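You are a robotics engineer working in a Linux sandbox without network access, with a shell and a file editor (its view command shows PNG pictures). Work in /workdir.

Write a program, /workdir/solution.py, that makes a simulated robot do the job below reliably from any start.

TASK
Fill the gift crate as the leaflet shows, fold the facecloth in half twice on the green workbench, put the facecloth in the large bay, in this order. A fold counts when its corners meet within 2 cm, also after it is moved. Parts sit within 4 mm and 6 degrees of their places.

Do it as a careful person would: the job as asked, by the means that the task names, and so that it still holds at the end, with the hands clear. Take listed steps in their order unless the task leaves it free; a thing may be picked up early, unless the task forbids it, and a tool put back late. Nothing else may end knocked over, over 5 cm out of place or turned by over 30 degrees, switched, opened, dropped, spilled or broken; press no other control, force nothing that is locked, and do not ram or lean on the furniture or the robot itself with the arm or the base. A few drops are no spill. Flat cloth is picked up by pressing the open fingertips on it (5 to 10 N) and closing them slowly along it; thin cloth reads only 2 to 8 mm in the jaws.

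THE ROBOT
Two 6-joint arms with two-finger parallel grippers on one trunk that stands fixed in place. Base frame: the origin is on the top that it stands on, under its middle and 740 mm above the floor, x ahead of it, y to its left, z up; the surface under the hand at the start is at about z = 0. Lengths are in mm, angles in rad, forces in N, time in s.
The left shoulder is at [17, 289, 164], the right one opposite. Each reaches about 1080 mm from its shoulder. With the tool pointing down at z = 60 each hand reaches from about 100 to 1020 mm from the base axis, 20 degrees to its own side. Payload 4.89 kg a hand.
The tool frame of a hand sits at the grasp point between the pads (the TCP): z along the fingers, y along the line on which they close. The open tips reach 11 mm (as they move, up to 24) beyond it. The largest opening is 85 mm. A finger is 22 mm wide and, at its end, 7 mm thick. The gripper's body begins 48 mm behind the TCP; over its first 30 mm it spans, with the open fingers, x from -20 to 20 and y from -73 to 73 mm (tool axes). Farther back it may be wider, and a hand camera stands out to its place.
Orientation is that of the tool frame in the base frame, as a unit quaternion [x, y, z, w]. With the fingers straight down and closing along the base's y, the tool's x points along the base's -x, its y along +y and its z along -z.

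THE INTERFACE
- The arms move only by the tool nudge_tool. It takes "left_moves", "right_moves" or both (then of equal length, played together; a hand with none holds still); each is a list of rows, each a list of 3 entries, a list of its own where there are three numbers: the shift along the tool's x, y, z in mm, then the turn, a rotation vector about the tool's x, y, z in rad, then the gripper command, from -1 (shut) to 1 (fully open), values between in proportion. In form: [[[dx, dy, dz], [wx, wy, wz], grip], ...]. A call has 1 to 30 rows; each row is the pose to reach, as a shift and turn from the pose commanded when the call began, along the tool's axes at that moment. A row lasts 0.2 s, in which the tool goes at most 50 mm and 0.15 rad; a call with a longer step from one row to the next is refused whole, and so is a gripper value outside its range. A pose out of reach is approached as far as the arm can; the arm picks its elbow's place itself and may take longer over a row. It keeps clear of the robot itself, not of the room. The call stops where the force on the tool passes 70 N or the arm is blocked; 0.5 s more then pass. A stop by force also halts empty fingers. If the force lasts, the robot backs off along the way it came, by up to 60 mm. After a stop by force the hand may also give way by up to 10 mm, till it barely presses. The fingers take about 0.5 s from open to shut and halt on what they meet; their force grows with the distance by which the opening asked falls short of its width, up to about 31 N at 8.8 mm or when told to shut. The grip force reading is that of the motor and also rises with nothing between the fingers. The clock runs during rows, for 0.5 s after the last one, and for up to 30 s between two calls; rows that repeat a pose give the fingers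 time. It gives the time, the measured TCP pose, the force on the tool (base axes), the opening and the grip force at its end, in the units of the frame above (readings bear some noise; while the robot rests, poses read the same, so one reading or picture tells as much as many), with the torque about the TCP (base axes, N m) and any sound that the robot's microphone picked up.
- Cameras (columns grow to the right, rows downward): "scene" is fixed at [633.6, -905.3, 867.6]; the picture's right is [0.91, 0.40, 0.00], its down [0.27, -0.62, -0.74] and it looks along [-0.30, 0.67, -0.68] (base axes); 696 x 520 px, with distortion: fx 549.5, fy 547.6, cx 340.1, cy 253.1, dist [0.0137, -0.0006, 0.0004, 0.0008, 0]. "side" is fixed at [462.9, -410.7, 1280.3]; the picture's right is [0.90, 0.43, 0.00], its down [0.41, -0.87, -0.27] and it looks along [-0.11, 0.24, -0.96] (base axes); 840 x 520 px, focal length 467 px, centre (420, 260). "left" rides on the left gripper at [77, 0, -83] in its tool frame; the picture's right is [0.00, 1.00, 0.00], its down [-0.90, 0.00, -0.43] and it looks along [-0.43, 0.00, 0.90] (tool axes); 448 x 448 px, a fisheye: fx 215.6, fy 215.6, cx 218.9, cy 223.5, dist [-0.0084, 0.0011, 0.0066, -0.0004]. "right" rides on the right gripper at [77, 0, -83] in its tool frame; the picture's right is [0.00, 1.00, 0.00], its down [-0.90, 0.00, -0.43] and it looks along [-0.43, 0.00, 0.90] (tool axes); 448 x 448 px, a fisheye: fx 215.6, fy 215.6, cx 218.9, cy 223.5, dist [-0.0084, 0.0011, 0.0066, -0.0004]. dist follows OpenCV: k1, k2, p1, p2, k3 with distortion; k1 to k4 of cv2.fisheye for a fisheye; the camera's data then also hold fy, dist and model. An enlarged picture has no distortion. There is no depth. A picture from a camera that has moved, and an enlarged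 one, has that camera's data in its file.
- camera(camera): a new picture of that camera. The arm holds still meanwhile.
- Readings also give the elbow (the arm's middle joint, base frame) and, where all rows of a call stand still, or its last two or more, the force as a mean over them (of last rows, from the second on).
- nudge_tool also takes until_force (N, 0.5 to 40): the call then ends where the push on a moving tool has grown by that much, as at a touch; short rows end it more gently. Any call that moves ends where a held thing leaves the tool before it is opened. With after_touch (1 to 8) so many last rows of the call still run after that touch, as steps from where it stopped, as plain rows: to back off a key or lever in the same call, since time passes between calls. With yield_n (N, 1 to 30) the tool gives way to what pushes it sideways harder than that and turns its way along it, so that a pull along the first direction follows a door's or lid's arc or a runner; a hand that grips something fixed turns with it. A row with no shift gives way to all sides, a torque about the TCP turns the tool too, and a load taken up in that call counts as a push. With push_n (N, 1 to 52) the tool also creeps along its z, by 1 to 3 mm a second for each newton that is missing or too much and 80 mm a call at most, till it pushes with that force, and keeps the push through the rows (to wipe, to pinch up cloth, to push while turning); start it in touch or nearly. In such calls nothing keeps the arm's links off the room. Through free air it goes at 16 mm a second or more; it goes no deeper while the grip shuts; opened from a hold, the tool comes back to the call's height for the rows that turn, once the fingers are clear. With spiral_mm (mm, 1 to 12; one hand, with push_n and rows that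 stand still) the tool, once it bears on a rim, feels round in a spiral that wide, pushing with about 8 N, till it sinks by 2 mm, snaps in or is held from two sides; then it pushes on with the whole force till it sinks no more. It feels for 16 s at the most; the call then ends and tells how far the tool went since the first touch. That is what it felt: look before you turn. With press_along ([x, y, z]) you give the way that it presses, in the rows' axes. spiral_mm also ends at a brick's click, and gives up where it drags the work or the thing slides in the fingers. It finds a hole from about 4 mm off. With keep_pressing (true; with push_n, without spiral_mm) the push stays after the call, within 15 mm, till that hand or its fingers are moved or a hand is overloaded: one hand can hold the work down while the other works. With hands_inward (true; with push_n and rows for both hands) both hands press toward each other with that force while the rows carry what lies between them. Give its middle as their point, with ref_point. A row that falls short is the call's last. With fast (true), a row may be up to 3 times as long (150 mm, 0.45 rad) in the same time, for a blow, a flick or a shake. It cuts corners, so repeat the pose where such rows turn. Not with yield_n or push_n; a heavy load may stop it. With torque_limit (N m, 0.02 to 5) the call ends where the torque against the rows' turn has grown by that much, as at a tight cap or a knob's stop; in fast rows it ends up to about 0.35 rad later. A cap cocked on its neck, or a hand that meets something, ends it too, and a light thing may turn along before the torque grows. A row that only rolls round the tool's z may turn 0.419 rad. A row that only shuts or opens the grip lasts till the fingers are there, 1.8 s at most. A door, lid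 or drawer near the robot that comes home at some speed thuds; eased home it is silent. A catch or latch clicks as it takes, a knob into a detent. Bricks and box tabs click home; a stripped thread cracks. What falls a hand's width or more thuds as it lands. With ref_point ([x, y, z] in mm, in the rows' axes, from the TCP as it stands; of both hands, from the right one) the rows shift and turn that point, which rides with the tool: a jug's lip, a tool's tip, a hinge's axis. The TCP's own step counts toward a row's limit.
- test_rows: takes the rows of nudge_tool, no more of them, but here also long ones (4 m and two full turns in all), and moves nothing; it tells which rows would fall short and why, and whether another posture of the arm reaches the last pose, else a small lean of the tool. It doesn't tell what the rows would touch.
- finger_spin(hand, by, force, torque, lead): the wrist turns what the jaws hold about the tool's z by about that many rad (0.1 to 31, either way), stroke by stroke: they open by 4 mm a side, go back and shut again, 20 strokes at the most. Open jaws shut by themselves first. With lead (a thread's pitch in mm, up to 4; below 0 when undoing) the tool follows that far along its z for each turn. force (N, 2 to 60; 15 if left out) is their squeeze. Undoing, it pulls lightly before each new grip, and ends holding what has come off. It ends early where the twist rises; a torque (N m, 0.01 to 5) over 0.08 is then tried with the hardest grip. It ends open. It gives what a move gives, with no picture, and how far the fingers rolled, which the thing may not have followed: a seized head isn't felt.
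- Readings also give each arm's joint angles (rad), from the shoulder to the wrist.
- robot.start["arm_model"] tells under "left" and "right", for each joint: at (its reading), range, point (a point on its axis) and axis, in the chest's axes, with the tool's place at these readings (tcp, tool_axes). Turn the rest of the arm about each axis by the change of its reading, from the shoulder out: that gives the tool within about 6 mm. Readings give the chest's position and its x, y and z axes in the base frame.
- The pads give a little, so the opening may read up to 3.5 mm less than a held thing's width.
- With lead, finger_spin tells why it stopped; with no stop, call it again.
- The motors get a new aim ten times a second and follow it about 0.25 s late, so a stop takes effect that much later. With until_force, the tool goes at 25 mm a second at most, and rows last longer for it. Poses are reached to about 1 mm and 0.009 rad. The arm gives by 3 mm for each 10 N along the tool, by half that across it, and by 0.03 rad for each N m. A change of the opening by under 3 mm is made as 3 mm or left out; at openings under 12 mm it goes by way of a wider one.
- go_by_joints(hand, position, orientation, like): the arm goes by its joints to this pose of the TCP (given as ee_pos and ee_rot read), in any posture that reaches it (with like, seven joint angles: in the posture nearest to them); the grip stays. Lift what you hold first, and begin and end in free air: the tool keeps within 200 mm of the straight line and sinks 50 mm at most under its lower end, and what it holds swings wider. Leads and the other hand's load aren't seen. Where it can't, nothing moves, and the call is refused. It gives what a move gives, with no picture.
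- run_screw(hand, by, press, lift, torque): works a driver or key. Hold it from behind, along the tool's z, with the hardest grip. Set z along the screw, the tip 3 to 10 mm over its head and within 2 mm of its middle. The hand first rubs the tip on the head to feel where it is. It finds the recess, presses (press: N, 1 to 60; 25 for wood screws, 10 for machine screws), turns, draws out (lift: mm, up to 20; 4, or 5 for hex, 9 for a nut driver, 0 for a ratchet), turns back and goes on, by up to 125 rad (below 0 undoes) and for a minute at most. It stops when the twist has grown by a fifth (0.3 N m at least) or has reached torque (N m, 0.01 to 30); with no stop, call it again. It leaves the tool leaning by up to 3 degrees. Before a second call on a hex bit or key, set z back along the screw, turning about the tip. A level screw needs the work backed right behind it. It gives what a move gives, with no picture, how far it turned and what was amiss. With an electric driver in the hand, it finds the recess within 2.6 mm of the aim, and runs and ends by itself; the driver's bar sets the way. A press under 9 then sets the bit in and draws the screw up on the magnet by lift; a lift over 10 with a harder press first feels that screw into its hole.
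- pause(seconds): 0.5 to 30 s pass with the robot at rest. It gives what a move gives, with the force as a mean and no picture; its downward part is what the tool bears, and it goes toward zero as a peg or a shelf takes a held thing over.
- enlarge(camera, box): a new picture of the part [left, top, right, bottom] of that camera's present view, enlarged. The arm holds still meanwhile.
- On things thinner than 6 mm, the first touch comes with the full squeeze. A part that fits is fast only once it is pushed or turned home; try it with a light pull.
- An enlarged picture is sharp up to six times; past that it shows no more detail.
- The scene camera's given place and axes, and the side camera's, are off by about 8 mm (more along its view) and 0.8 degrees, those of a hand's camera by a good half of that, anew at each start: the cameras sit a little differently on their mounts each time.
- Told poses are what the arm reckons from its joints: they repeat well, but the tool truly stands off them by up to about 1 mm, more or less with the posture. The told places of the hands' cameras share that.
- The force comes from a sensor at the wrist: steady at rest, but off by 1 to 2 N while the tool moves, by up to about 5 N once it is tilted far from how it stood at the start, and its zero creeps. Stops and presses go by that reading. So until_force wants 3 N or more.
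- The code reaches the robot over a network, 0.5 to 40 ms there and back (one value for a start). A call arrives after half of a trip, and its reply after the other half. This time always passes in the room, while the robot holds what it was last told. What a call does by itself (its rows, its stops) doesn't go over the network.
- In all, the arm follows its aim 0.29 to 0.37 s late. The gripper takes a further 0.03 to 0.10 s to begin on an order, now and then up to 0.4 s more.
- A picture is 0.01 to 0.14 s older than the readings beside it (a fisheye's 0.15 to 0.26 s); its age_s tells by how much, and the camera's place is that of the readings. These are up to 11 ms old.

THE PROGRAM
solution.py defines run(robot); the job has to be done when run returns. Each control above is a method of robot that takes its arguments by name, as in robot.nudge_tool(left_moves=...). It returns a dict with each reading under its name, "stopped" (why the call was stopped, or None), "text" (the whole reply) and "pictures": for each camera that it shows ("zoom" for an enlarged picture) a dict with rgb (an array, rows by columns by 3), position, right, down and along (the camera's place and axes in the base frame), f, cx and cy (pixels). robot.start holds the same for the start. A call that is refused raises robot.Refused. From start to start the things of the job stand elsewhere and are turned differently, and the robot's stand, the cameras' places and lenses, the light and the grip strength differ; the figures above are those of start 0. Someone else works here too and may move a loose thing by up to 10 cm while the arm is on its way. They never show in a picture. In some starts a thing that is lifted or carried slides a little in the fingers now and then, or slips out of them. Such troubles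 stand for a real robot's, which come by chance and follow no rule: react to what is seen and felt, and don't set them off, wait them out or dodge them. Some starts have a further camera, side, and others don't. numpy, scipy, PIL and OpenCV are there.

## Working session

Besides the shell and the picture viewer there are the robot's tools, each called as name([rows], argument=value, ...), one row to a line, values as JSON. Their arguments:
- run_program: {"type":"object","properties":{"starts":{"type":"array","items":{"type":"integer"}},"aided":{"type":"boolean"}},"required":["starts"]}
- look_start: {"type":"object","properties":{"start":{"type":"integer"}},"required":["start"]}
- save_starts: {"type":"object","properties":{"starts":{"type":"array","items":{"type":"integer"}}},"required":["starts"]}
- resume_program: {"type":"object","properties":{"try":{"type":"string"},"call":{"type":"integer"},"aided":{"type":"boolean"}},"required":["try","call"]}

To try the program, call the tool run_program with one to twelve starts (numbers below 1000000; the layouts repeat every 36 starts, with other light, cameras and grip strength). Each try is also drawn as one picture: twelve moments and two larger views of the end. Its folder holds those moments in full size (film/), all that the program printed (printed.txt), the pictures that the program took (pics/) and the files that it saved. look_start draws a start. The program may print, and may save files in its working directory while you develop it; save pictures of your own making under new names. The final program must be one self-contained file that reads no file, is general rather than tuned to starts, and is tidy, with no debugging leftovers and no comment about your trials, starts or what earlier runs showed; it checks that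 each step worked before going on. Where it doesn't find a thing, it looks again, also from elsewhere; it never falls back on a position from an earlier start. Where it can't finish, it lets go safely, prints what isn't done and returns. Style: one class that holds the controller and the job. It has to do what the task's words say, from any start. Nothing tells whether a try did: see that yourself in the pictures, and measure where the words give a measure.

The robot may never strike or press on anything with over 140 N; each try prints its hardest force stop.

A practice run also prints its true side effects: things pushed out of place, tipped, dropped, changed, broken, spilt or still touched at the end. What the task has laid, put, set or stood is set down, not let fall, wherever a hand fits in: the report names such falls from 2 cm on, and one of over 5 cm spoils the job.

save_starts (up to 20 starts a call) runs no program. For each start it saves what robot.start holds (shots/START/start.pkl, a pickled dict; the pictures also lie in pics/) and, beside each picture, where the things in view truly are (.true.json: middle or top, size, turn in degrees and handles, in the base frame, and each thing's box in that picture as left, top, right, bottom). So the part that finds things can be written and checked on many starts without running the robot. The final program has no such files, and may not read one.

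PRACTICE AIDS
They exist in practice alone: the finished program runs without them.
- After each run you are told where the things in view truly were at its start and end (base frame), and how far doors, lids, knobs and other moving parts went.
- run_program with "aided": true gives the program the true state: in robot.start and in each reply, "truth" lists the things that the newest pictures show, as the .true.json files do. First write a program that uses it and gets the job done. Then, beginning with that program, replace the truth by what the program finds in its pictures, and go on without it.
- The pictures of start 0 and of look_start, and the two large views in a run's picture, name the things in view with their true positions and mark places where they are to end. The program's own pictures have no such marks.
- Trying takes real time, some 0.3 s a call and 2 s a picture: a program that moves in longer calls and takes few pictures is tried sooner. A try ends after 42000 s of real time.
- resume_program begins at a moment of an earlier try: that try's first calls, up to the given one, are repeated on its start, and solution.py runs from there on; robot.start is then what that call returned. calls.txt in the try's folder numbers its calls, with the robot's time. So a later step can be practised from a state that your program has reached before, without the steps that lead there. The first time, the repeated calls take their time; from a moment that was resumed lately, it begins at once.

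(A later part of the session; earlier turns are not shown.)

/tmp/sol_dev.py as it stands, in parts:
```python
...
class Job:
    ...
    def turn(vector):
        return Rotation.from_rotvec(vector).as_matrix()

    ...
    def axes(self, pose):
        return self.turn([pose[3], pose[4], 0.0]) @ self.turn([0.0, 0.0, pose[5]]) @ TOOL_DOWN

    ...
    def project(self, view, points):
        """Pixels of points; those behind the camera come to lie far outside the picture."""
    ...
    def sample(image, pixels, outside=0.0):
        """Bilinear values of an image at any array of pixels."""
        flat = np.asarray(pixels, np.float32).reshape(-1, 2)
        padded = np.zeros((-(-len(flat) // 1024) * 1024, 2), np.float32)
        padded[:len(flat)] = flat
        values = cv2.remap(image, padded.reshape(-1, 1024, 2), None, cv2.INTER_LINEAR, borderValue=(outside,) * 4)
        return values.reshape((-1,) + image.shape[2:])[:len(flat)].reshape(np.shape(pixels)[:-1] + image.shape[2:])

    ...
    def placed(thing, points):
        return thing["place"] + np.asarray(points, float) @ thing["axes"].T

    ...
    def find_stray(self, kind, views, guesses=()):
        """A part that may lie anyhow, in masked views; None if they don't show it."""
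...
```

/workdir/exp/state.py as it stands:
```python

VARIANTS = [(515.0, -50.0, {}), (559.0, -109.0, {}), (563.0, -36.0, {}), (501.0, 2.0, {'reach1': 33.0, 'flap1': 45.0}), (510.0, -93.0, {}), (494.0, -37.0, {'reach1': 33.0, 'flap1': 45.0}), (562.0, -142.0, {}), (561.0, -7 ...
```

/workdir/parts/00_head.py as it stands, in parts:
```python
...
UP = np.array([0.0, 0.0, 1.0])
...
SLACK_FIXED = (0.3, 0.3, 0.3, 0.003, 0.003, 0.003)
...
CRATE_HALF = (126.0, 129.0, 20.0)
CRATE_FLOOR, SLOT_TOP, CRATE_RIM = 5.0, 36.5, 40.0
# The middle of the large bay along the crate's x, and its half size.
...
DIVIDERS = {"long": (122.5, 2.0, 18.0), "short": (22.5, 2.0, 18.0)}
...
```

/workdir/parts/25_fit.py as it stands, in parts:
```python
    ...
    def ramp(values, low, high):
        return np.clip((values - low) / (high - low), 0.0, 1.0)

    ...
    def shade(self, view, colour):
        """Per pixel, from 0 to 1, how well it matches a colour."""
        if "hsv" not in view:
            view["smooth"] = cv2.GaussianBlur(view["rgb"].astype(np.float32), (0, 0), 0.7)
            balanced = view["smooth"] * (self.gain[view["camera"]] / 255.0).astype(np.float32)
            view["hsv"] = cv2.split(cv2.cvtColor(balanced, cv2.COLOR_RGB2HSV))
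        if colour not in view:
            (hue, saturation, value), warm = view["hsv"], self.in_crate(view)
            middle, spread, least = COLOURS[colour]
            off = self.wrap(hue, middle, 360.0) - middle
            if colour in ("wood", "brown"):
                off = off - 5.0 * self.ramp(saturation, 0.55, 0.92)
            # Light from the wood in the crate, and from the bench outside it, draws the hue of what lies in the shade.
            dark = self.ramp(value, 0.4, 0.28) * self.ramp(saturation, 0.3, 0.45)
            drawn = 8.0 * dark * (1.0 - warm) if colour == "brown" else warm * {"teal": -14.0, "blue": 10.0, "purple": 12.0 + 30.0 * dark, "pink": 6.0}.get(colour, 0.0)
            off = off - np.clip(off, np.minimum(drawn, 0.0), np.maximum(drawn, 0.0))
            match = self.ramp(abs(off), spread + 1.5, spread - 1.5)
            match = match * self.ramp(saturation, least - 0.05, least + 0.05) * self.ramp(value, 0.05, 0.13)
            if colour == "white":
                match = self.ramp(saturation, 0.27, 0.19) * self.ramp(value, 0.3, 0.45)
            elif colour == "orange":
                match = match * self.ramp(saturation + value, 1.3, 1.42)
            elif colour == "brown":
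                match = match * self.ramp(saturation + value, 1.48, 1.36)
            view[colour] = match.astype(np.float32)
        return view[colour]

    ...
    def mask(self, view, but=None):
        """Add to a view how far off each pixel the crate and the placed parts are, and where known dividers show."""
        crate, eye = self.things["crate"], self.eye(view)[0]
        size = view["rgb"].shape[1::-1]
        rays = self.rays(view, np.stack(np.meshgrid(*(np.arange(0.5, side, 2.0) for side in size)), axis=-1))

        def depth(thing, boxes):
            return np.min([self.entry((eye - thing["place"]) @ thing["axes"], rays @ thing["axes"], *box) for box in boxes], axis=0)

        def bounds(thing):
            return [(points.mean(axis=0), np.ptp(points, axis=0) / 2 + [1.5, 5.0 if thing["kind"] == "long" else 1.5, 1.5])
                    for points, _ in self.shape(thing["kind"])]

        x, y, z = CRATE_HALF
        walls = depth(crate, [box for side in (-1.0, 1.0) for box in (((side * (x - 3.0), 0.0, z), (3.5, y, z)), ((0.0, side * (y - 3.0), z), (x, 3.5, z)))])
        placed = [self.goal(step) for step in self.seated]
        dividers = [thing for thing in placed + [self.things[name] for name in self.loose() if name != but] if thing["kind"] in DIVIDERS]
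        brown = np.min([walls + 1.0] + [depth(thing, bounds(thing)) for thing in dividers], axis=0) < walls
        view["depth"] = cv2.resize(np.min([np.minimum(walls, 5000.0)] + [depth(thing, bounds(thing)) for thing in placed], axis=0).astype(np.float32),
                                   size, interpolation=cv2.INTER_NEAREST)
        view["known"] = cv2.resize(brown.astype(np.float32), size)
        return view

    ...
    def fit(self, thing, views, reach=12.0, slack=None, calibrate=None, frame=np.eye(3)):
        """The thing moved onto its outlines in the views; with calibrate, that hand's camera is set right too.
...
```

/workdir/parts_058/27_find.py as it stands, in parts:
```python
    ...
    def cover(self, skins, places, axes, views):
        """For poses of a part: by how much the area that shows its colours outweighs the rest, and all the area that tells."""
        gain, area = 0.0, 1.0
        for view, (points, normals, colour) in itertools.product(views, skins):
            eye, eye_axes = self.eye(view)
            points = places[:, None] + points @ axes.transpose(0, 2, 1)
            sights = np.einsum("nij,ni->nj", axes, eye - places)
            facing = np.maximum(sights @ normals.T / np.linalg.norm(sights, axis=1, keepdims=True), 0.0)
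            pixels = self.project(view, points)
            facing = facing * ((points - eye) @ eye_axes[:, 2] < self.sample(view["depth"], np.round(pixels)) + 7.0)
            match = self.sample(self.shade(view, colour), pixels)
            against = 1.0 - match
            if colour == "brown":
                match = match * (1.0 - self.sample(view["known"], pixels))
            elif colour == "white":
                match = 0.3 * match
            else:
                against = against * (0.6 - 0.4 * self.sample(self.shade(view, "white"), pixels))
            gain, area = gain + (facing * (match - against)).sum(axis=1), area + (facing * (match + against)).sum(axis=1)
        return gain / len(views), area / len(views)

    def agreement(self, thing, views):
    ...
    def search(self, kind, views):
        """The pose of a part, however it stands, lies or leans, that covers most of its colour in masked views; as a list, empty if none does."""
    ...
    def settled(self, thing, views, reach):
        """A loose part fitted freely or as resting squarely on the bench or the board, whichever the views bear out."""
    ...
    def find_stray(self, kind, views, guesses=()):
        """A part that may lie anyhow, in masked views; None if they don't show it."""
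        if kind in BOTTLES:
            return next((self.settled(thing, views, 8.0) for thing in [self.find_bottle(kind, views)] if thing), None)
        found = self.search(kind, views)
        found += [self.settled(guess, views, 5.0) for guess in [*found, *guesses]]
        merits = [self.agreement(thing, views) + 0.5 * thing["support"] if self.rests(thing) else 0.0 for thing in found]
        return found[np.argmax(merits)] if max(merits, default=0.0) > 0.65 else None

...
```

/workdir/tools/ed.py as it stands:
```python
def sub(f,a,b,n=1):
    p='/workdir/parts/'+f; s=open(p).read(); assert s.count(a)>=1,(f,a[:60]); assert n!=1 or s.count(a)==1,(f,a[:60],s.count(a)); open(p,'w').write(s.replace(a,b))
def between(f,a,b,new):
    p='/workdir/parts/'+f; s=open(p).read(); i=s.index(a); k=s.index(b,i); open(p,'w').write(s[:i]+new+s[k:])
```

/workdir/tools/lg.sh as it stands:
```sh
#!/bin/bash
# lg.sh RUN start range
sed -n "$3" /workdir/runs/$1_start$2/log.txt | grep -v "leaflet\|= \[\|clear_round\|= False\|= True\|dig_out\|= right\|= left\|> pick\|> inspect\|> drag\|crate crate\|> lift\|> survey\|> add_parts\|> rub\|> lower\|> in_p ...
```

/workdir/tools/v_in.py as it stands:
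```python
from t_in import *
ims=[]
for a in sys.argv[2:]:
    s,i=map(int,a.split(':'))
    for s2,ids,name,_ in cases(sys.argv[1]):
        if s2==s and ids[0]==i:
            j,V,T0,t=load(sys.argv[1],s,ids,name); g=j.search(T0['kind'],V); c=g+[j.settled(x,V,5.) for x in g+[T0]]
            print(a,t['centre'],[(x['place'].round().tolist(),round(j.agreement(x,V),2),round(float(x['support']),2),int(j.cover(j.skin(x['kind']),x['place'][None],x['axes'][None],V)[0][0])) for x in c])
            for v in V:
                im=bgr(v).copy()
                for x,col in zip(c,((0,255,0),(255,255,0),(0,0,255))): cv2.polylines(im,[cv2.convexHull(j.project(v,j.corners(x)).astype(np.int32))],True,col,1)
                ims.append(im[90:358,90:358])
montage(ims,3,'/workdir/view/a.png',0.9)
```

View /workdir/view/a.png

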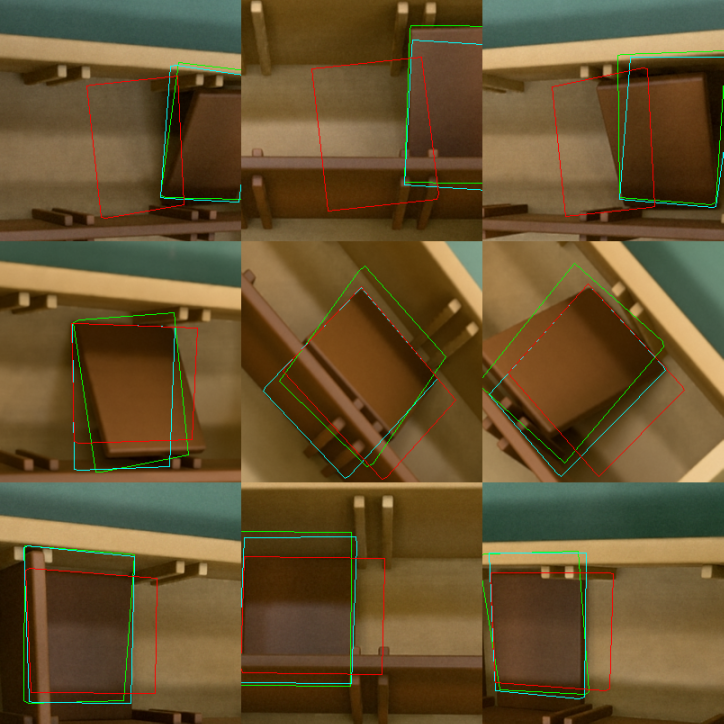

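```bash
cd /workdir/tools; python3 - <<'EOF'
from ed import *
sub('00_head.py','''CRATE_FLOOR, SLOT_TOP''','''# Its walls and its floor: middle and half size.
CRATE_BOXES = [((123.0, 0.0, 20.0), (3.0, 129.0, 20.0)), ((-123.0, 0.0, 20.0), (3.0, 129.0, 20.0)), ((0.0, 126.0, 20.0), (126.0, 3.0, 20.0)),
               ((0.0, -126.0, 20.0), (126.0, 3.0, 20.0)), ((0.0, 0.0, -3.0), (126.0, 129.0, 7.0))]
CRATE_FLOOR, SLOT_TOP''')
between('25_fit.py','''        x, y, z = CRATE_HALF
        walls =''','''        placed = [self.goal''','''        walls = depth(crate, CRATE_BOXES[:4])
''')
sub('27_find.py','''            if colour == "brown":
                match = match * (1.0 - self.sample(view["known"], pixels))
''','''            if colour == "brown":
                match = match * (1.0 - self.sample(view["known"], pixels)) * self.ramp(self.sample(view["hsv"][2], pixels), 0.08, 0.24)
''')
sub('27_find.py','''        return gain / len(views), area / len(views)
''','''        sunk = sum(self.sunk(places[:, None] + points @ axes.transpose(0, 2, 1)) @ np.linalg.norm(normals, axis=1) for points, normals, _ in skins)
        return gain / len(views) - 0.7 * sunk, area / len(views)

    def sunk(self, points):
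        """For each point, from 0 to 1, whether it lies inside the wood of the crate or a placed divider."""
        crate = self.things["crate"]
        local = (points - crate["place"]) @ crate["axes"]
        boxes = CRATE_BOXES + [((x, y, CRATE_FLOOR + DIVIDERS[kind][2]), np.abs(self.turn(UP * yaw) @ DIVIDERS[kind]))
                               for kind, x, y, yaw in self.seated if kind in DIVIDERS]
        return self.ramp(np.max([(half - np.abs(local - middle)).min(axis=-1) for middle, half in boxes], axis=0), 0.0, 1.5)
''')
sub('27_find.py','''        found = self.search(kind, views)
        found += [self.settled(guess, views, 5.0) for guess in [*found, *guesses]]
''','''        found = [self.fit(thing, views, 2.0, SLACK_FIXED) for thing in self.search(kind, views)]
        found += [fit for guess in [*found, *guesses] for fit in (self.settled(guess, views, 5.0), self.fit(guess, views, 5.0))]
''')
EOF
./build.sh; cat > tin.sh <<'EOF'
#!/bin/bash
cd /workdir/tools
(OMP_NUM_THREADS=1 python3 t_in.py $1 0 > /tmp/i0.txt 2>&1 &  OMP_NUM_THREADS=1 python3 t_in.py $1 1 > /tmp/i1.txt 2>&1; wait); cat /tmp/i0.txt /tmp/i1.txt | wc -l; cat /tmp/i0.txt /tmp/i1.txt | awk '/Error/{print} {for(i=1;i<NF;i++) if($i=="err" && $(i+1)>3.5) print}'
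EOF
chmod +x tin.sh; time ./tin.sh 058
```

```text
2664 solution.py
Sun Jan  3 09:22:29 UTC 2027
163
0 94 short 0 rel [-98, -61, 45] 43 err 6.2 [-1. -2. -6.] ag 0.68 sup 0.37
0 116 short 0 rel [-99, -61, 44] 48 err 10.6 [ -0.   3. -10.] ag 0.71 sup 0.25
0 119 short 0 rel [-97, -51, 7] 90 err 6.5 [-5. -4.  1.] ag 0.75 sup 0.61
0 123 short 0 rel [-96, -52, 7] 90 err 6.6 [-6. -3.  1.] ag 0.72 sup 0.58
0 130 short 2 rel [-97, -74, 23] 0 err 87.3 [ 81.  28. -17.] ag 0.67 sup 0.66
0 133 short 1 rel [-10, -52, 7] 90 err 99 NONE
0 142 short 1 rel [-97, -49, 7] 90 err 6.4 [-5. -4.  2.] ag 0.84 sup 0.52
0 160 short 1 rel [-97, -50, 7] 90 err 6.1 [-5. -3.  0.] ag 0.80 sup 0.51
0 163 short 1 rel [-96, -49, 7] 90 err 6.4 [-5. -4.  1.] ag 0.82 sup 0.50
0 166 short 1 rel [-96, -47, 7] 90 err 7.4 [-6. -4.  1.] ag 0.80 sup 0.51
0 169 short 1 rel [-96, -49, 7] 90 err 7.2 [-6. -4.  1.] ag 0.83 sup 0.48
4 176 short 3 rel [-98, -76, 23] 0 err 6.5 [-1. -2.  6.] ag 0.55 sup 0.41
4 292 short 1 rel [10, -66, 23] 0 err 99 NONE
4 295 short 1 rel [-96, -75, 23] 0 err 99 NONE
6 107 short 0 rel [19, -37, 29] 90 err 6.8 [-3. -4.  5.] ag 0.78 sup 0.68
8 105 short 1 rel [-100, -60, 47] 38 err 7.2 [ 0. -1. -7.] ag 0.74 sup 0.79
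8 126 short 1 rel [-97, -48, 7] 90 err 6.5 [-4. -5. -0.] ag 0.71 sup 0.61
5 155 short 3 rel [-96, -74, 23] 0 err 8.1 [-3. -0.  7.] ag 0.56 sup 0.54
7 174 short 3 rel [-98, -76, 23] 0 err 20.7 [-1. 11. 17.] ag 0.66 sup 0.53
7 178 short 3 rel [-96, -69, 46] 41 err 16.7 [ -6.  -2. -16.] ag 0.73 sup 0.45
7 190 short 1 rel [-97, -100, 7] 90 err 8.6 [-2.  6.  5.] ag 0.87 sup 0.31
7 198 short 1 rel [-96, -101, 7] 90 err 38.5 [ 4. 11. 37.] ag 0.89 sup 0.61
7 204 short 1 rel [-139, -104, 18] 180 err 38.6 [37.  5. -8.] ag 0.72 sup 0.58
7 208 short 1 rel [-97, -99, 7] 90 err 11.1 [-2.  5. 10.] ag 0.84 sup 0.35
7 211 short 1 rel [-97, -74, 23] 0 err 77.8 [-64. -39. -20.] ag 0.75 sup 0.94
7 222 short 1 rel [-96, -75, 23] 0 err 26.3 [  1. -22. -14.] ag 0.78 sup 0.52
7 226 short 3 rel [-96, -99, 7] 90 err 99 NONE
7 229 short 3 rel [-97, -75, 23] 0 err 63.3 [-53. -29. -20.] ag 0.70 sup 0.96
7 262 short 3 rel [-97, -78, 24] 0 err 25.5 [ -7. -21. -13.] ag 0.84 sup 0.55
7 265 short 3 rel [-95, -99, 7] 90 err 5.9 [-3.  4.  4.] ag 0.92 sup 0.47
7 268 short 3 rel [-97, -98, 7] 90 err 7.5 [-3.  5.  5.] ag 0.87 sup 0.52
7 271 short 3 rel [-98, -99, 7] 90 err 4.7 [-1.  5.  1.] ag 0.80 sup 0.57
7 278 short 3 rel [-97, -75, 23] 0 err 25.5 [ -8. -19. -16.] ag 0.84 sup 0.47
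7 310 short 3 rel [-88, -59, 7] 90 err 6.5 [ 4. -5.  0.] ag 0.77 sup 0.43
7 313 short 3 rel [-88, -30, 7] 90 err 66.4 [-24. -62.   0.] ag 0.90 sup 0.90
7 320 long 0 rel [-42, -286, 25] 0 err 41.0 [-12. -39.   1.] ag 0.55 sup 0.56
9 202 purple 0 rel [-7, 50, 33] 0 err 99 NONE
real	3m24.078s
user	6m23.467s
sys	0m2.918s
```

```bash
cd /workdir/tools; python3 - <<'EOF'
s=open('v_in.py').read()
s=s.replace("g=j.search(T0['kind'],V); c=g+[j.settled(x,V,5.) for x in g+[T0]]","g=j.search(T0['kind'],V); c=g+[x for x in [j.find_stray(T0['kind'],V,[T0])] if x]")
s=s.replace("                ims.append(im[90:358,90:358])","                cv2.circle(im,tuple(j.project(v,np.array(t['centre'],float)).astype(int).tolist()),4,(255,0,255),-1); C=j.things['crate']\n                for P in ([[-120,-123,40],[-120,123,40]],[[-72,-123,41],[-72,123,41]],[[-120,-123,40],[0,-123,40]]): cv2.polylines(im,[j.project(v,j.placed(C,P)).astype(np.int32)],False,(0,0,255),1)\n                ims.append(im[40:408,40:408])")
s=s.replace("0.9)","0.62)")
open('v_in.py','w').write(s)
EOF
python3 v_in.py 058 0:163 8:126 7:198 0:94
```

```text
0:163 [435.0, -101.0, 7.0] [([431.0, -107.0, 12.0], 0.91, 0.0, 1196), ([430.0, -105.0, 8.0], 0.82, 0.5, 1106)]
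8:126 [463.0, -70.0, 7.0] [([461.0, -72.0, 12.0], 0.78, 0.0, 988), ([459.0, -75.0, 7.0], 0.73, 0.6, 825)]
7:198 [459.0, -69.0, 7.0] [([458.0, -56.0, 34.0], 0.83, 0.0, 1148), ([463.0, -58.0, 44.0], 0.9, 0.61, 1125)]
0:94 [437.0, -129.0, 45.0] [([433.0, -129.0, 34.0], 0.72, 0.0, 499), ([437.0, -129.0, 45.0], 0.57, 0.94, 416)]
```

View /workdir/view/a.png

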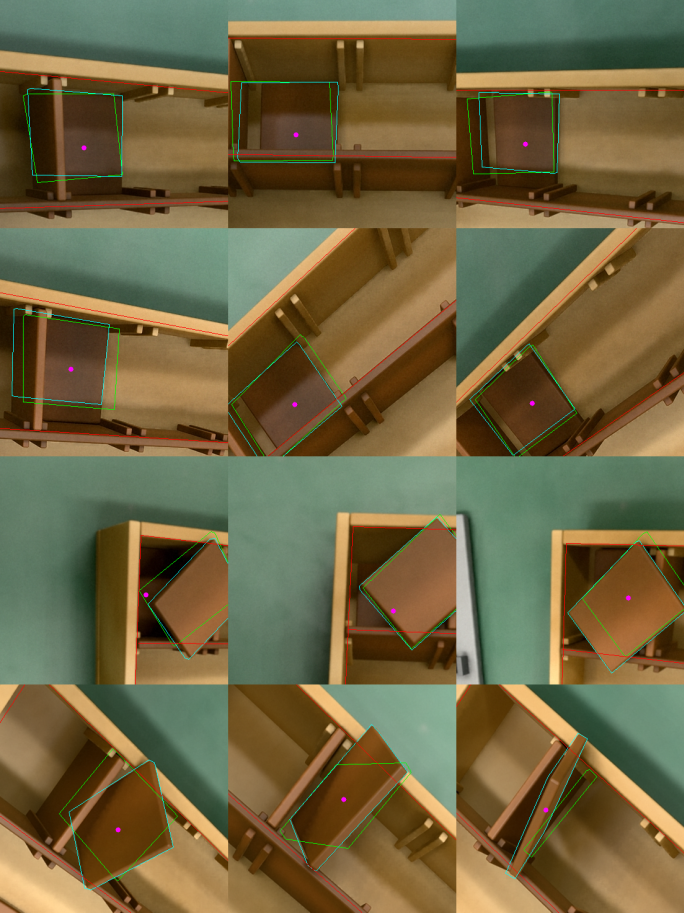

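```bash
cd /workdir/tools; n=$(grep -n "cannot be made out" ../runs/058_start7/log.txt | sed -n 2p | cut -d: -f1); ./lg.sh 058 7 $((n-28)),$((n+12))p 140; echo ====9; ./lg.sh 058 9 261,325p 140 | grep -v "^carried"; echo ===10;  ./lg.sh 058 10 446,530p 140 | grep -v "^carried"
```

```text
v350 3short@[543.2, -6.9, 6] z[0.19, 0.982, 0] yaw169.1 sup0.94 TRUE [544, -6, 7] yaw -11 tilt 90
v351 3short@[543.9, -6.8, 6.1] z[0.185, 0.983, -0] yaw169.4 sup0.83 TRUE [544, -6, 7] yaw -11 tilt 90
> take call 1233 right [543.96, -6.77, 26.33, -0, 0, 1.38]
STOP 1235   [544.3, -6.5, 24.3, -0, -0, 1.38] [2.1, 1.3, 0.6]
shut [543.9, -6.5, 27.6, -0, 0, 1.38] 44.8 [0.5, 0.4, 6.5]
> hand_over call 1240 right
carried v353 short@[502.8, 6.5, 188.2] z[0.513, 0.515, 0.687] yaw135 sup0.75 moved [1.09, 0, 2.24] gap 44.8 TRUE [502, 7, 188] yaw -45 tilt 
> take call 1246 left [513.04, 16.82, 201.93, -0.58, 0.57, -0.79]
shut [513.2, 17.1, 201.9, -0.58, 0.57, -0.79] 4 [-1.1, 0.2, 1.2]
> seat call 1253 left ['short', -97, -25, 0] 1
carried v357 short@[446.4, 66.6, 78.8] z[0.008, -0.006, 1] yaw163.1 sup0.55 moved [-4.48, 6.35, -5.57] gap 4 TRUE [450, 60, 84] yaw -17 tilt
carried v361 short@[456.3, 62.7, 58.7] z[0.001, 0.001, 1] yaw164.3 sup0.34 moved [-1.65, 3.1, -3.32] gap 4 TRUE [462, 54, 67] yaw -16 tilt 0
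carried v365 short@[460.8, 64, 55.7] z[-0.006, 0.001, 1] yaw164.3 sup0.36 moved [4.37, 3.23, -6.24] gap 4 TRUE [462, 51, 70] yaw -16 tilt 0
carried v369 short@[455.3, 61, 60.8] z[-0.005, 0.001, 1] yaw164.3 sup0.30 moved [-1.76, 0.96, -0.99] gap 4 TRUE [458, 47, 76] yaw -16 tilt 0
STOP 1293   [461.3, 46, 83.8, 0, -0, -0.27] [-0.2, -0.2, 2.1]
> withdraw call 1293 left ['short', -97, -25, 0] 1
!! short divider cannot be made out in the fingers
> seat call 1299 left ['short', -97, -25, 0] 1
carried v377 short@[450.4, 62.3, 87.2] z[0.012, 0.003, 1] yaw164.3 sup0.38 moved [-7.01, 2.78, 2.47] gap 4 TRUE [460, 46, 100] yaw -16 tilt 
!! short divider cannot be made out in the fingers
> set_down call 1316 left
v381 2short@[567.8, 55.9, 10.3] z[-0.004, -0.007, 1] yaw164.3 sup0.00 TRUE [577, 40, 23] yaw -16 tilt 1
v384 2short@[578.1, 40.2, 22.7] z[0.002, 0.013, 1] yaw-15.5 sup0.89 TRUE [577, 40, 23] yaw -16 tilt 1
====9
> seat call 409 right ['short', -97, 75, 0] 3
DROP short [451.5, 76.2, 104.7] rel [-46.89, 75.27, 104.72]
!! right arm was stopped: scripted
> back_out call 419 right
v110 0short@[477.4, 95.3, 6.1] z[0.195, -0.981, 0] yaw11.3 sup0.97 TRUE [477, 93, 7] yaw -169 tilt 90
v113 0short@[476.2, 95.1, 6] z[-0.196, 0.981, -0] yaw-168.7 sup0.98 TRUE [477, 93, 7] yaw -169 tilt 90
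v114 0short@[476.3, 95, 6.1] z[-0.196, 0.981, -0] yaw-168.7 sup0.97 TRUE [477, 93, 7] yaw -169 tilt 90
> take call 434 left [479.82, 77.36, 26.46, 0, -0, -1.37]
STOP 436   [480.1, 77.3, 25.8, 0, -0, -1.38] [0.7, -0.4, 1.8]
shut [479.5, 77.2, 27.1, 0.01, 0, -1.38] 44.8 [0.6, -0.5, 4.7]
> hand_over call 441 left
> back_out call 442 right
!! no clear way for the right arm
> hand_over call 443 left
> back_out call 444 right
!! no clear way for the right arm
> hand_over call 445 left
> back_out call 446 right
!! no clear way for the right arm
> set_down call 447 left
STOP 450   [523.8, -9.4, 27, 0.01, 0, -0.79] [1.6, 0.2, 2.5]
v114 0short@[511.1, 3.5, 6] z[-0.702, 0.712, -0] yaw-135.4 sup0.00 TRUE [512, 2, 7] yaw -135 tilt 90
v117 0short@[511.7, 4, 6.2] z[-0.702, 0.712, 0] yaw-135.4 sup0.98 TRUE [512, 2, 7] yaw -135 tilt 90
v118 0short@[511.7, 3.9, 6.3] z[-0.702, 0.712, 0] yaw-135.4 sup0.93 TRUE [512, 2, 7] yaw -135 tilt 90
> take call 464 left [511.66, 3.87, 26.63, 0, -0, -0.79]
STOP 466   [511.8, 3.8, 23.8, 0, 0, -0.79] [1.3, -0.3, 1.3]
shut [512, 3.2, 26.8, 0, 0, -0.79] 44.8 [0.1, -0.9, 8.2]
> hand_over call 471 left
> take call 476 right [460.65, -35.25, 201.01, 0.59, 0.58, 0.78]
shut [461.2, -35.6, 200.9, 0.58, 0.58, 0.78] 4.1 [2.4, -3.9, -0.6]
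> seat call 483 right ['short', -97, 75, 0] 3
===10
> seat call 653 left ['short', -97, 75, 0] 2
DROP short [474.3, 64.6, 103.8] rel [-96.71, 75.27, 104.25]
!! left arm was stopped: scripted
v179 0short@[542.5, 91.1, 10] z[0.998, 0.062, -0] yaw93.6 sup0.81 TRUE [543, 92, 7] yaw 93 tilt 90
v182 0short@[543.6, 91.6, 6.2] z[0.998, 0.064, 0] yaw93.7 sup0.88 TRUE [543, 92, 7] yaw 93 tilt 90
STOP 680   [544.1, 84.4, 33.1, -0, -0, 0.03] [-0.6, 0.4, 0.8]
v182 0short@[544.6, 55.6, 6.2] z[0.998, 0.064, 0] yaw93.7 sup0.88 TRUE [544, 57, 7] yaw 93 tilt 90
v185 0short@[544.7, 56, 7.2] z[0.998, 0.06, 0.027] yaw93.5 sup0.98 TRUE [544, 57, 7] yaw 93 tilt 90
v186 0short@[544.7, 56.1, 6.3] z[0.998, 0.06, -0] yaw93.4 sup0.95 TRUE [544, 57, 7] yaw 93 tilt 90
> take call 694 left [545.23, 56.15, 26.18, -0, 0.03, 0.06]
STOP 696   [545.4, 55.3, 23.9, -0, 0.03, 0.06] [-0.9, 0.3, 0.6]
shut [546, 55.9, 27.4, -0, 0.03, 0.06] 44.7 [-1.4, -1.2, 7]
> hand_over call 701 left
STOP 702  the held thing left the tool; the commanded pose  [533, -20.6, 192.7, -1.04, -0, -1.57] [1.2, -0.5, 1.6]
SOUND 702 heard: thud
!! left arm was stopped: stopped in row 22 (left hand): the held thing left the tool; the commanded pose is now the measured one
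v189 0short@[565.6, 71.8, 6.1] z[0.985, 0.17, -0] yaw99.8 sup0.87 TRUE [565, 73, 7] yaw 100 tilt 90
v192 0short@[566.4, 72.3, 6.2] z[0.985, 0.172, 0] yaw99.9 sup0.97 TRUE [565, 73, 7] yaw 100 tilt 90
v193 0short@[566.4, 72.3, 6.3] z[0.985, 0.172, 0] yaw99.9 sup0.98 TRUE [565, 73, 7] yaw 100 tilt 90
> take call 725 left [566.41, 72.33, 27.56, 0, -0, -1.4]
STOP 727   [567.1, 72.5, 25.8, 0, -0, -1.4] [-0.3, 0.7, 0.2]
shut [566.6, 72.6, 28.1, 0, 0, -1.4] 36 [-1.8, 1, 4.4]
> hand_over call 732 left
> set_down call 732 left
STOP 735   [582.3, -6.9, 28.1, 0, 0, 0.2] [-0.5, 0.8, 0.6]
v193 0short@[582.5, -6.8, 6.3] z[-0.197, 0.98, 0.004] yaw-168.6 sup0.00 TRUE [582, -6, 7] yaw -169 tilt 90
!! other hand cannot get at the part as it was held
v196 0short@[583.6, -7.3, 6.3] z[-0.199, 0.98, -0] yaw-168.5 sup0.95 TRUE [582, -6, 7] yaw -169 tilt 90
v197 0short@[583.5, -7.3, 6.3] z[-0.2, 0.98, 0] yaw-168.5 sup0.97 TRUE [582, -6, 7] yaw -169 tilt 90
> take call 751 left [583.54, -7.28, 26.66, 0, -0, -1.37]
STOP 753   [583.3, -7.4, 23.6, -0, -0, -1.37] [-0.3, 1.5, 0.8]
shut [583.3, -8.1, 26.9, -0, -0, -1.37] 44.7 [-1.3, 1.2, 5.3]
> hand_over call 758 left
> take call 763 right [534.41, -47.68, 198.84, 0.5, 0, -0.01]
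shut [534.1, -47.7, 199.1, 0.5, -0, -0.01] 4.1 [0.5, 0.9, 1.6]
```

```bash
cd /workdir; ls; wc -l parts/*.py; ls runs | tail -5; cat tools/build.sh; cat tools/ed.py
```

```text
__pycache__
exp
parts
parts_053
parts_054
parts_055
parts_056
parts_058
pics
runs
shots
solution.py
start0
tools
view
    99 parts/00_head.py
   351 parts/10_motion.py
   120 parts/20_camera.py
   217 parts/25_fit.py
   266 parts/27_find.py
   201 parts/30_scene.py
   625 parts/35_parts.py
   708 parts/40_cloth.py
    77 parts/90_job.py
     4 parts/99_run.py
  2668 total
058_start5
058_start6
058_start7
058_start8
058_start9
#!/bin/bash
# build.sh [experiment [state]]  -> solution.py
cd /workdir
if [ -n "$1" ]; then cat $(ls parts/*.py | grep -v 99_run) exp/debug.py ${2:+exp/state.py} exp/$1.py > solution.py; else cat parts/*.py | grep -v 'self.report(' > solution.py; fi
python3 -m py_compile solution.py && wc -l solution.py; date
def sub(f,a,b,n=1):
    p='/workdir/parts/'+f; s=open(p).read(); assert s.count(a)>=1,(f,a[:60]); assert n!=1 or s.count(a)==1,(f,a[:60],s.count(a)); open(p,'w').write(s.replace(a,b))
def between(f,a,b,new):
    p='/workdir/parts/'+f; s=open(p).read(); i=s.index(a); k=s.index(b,i); open(p,'w').write(s[:i]+new+s[k:])
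```

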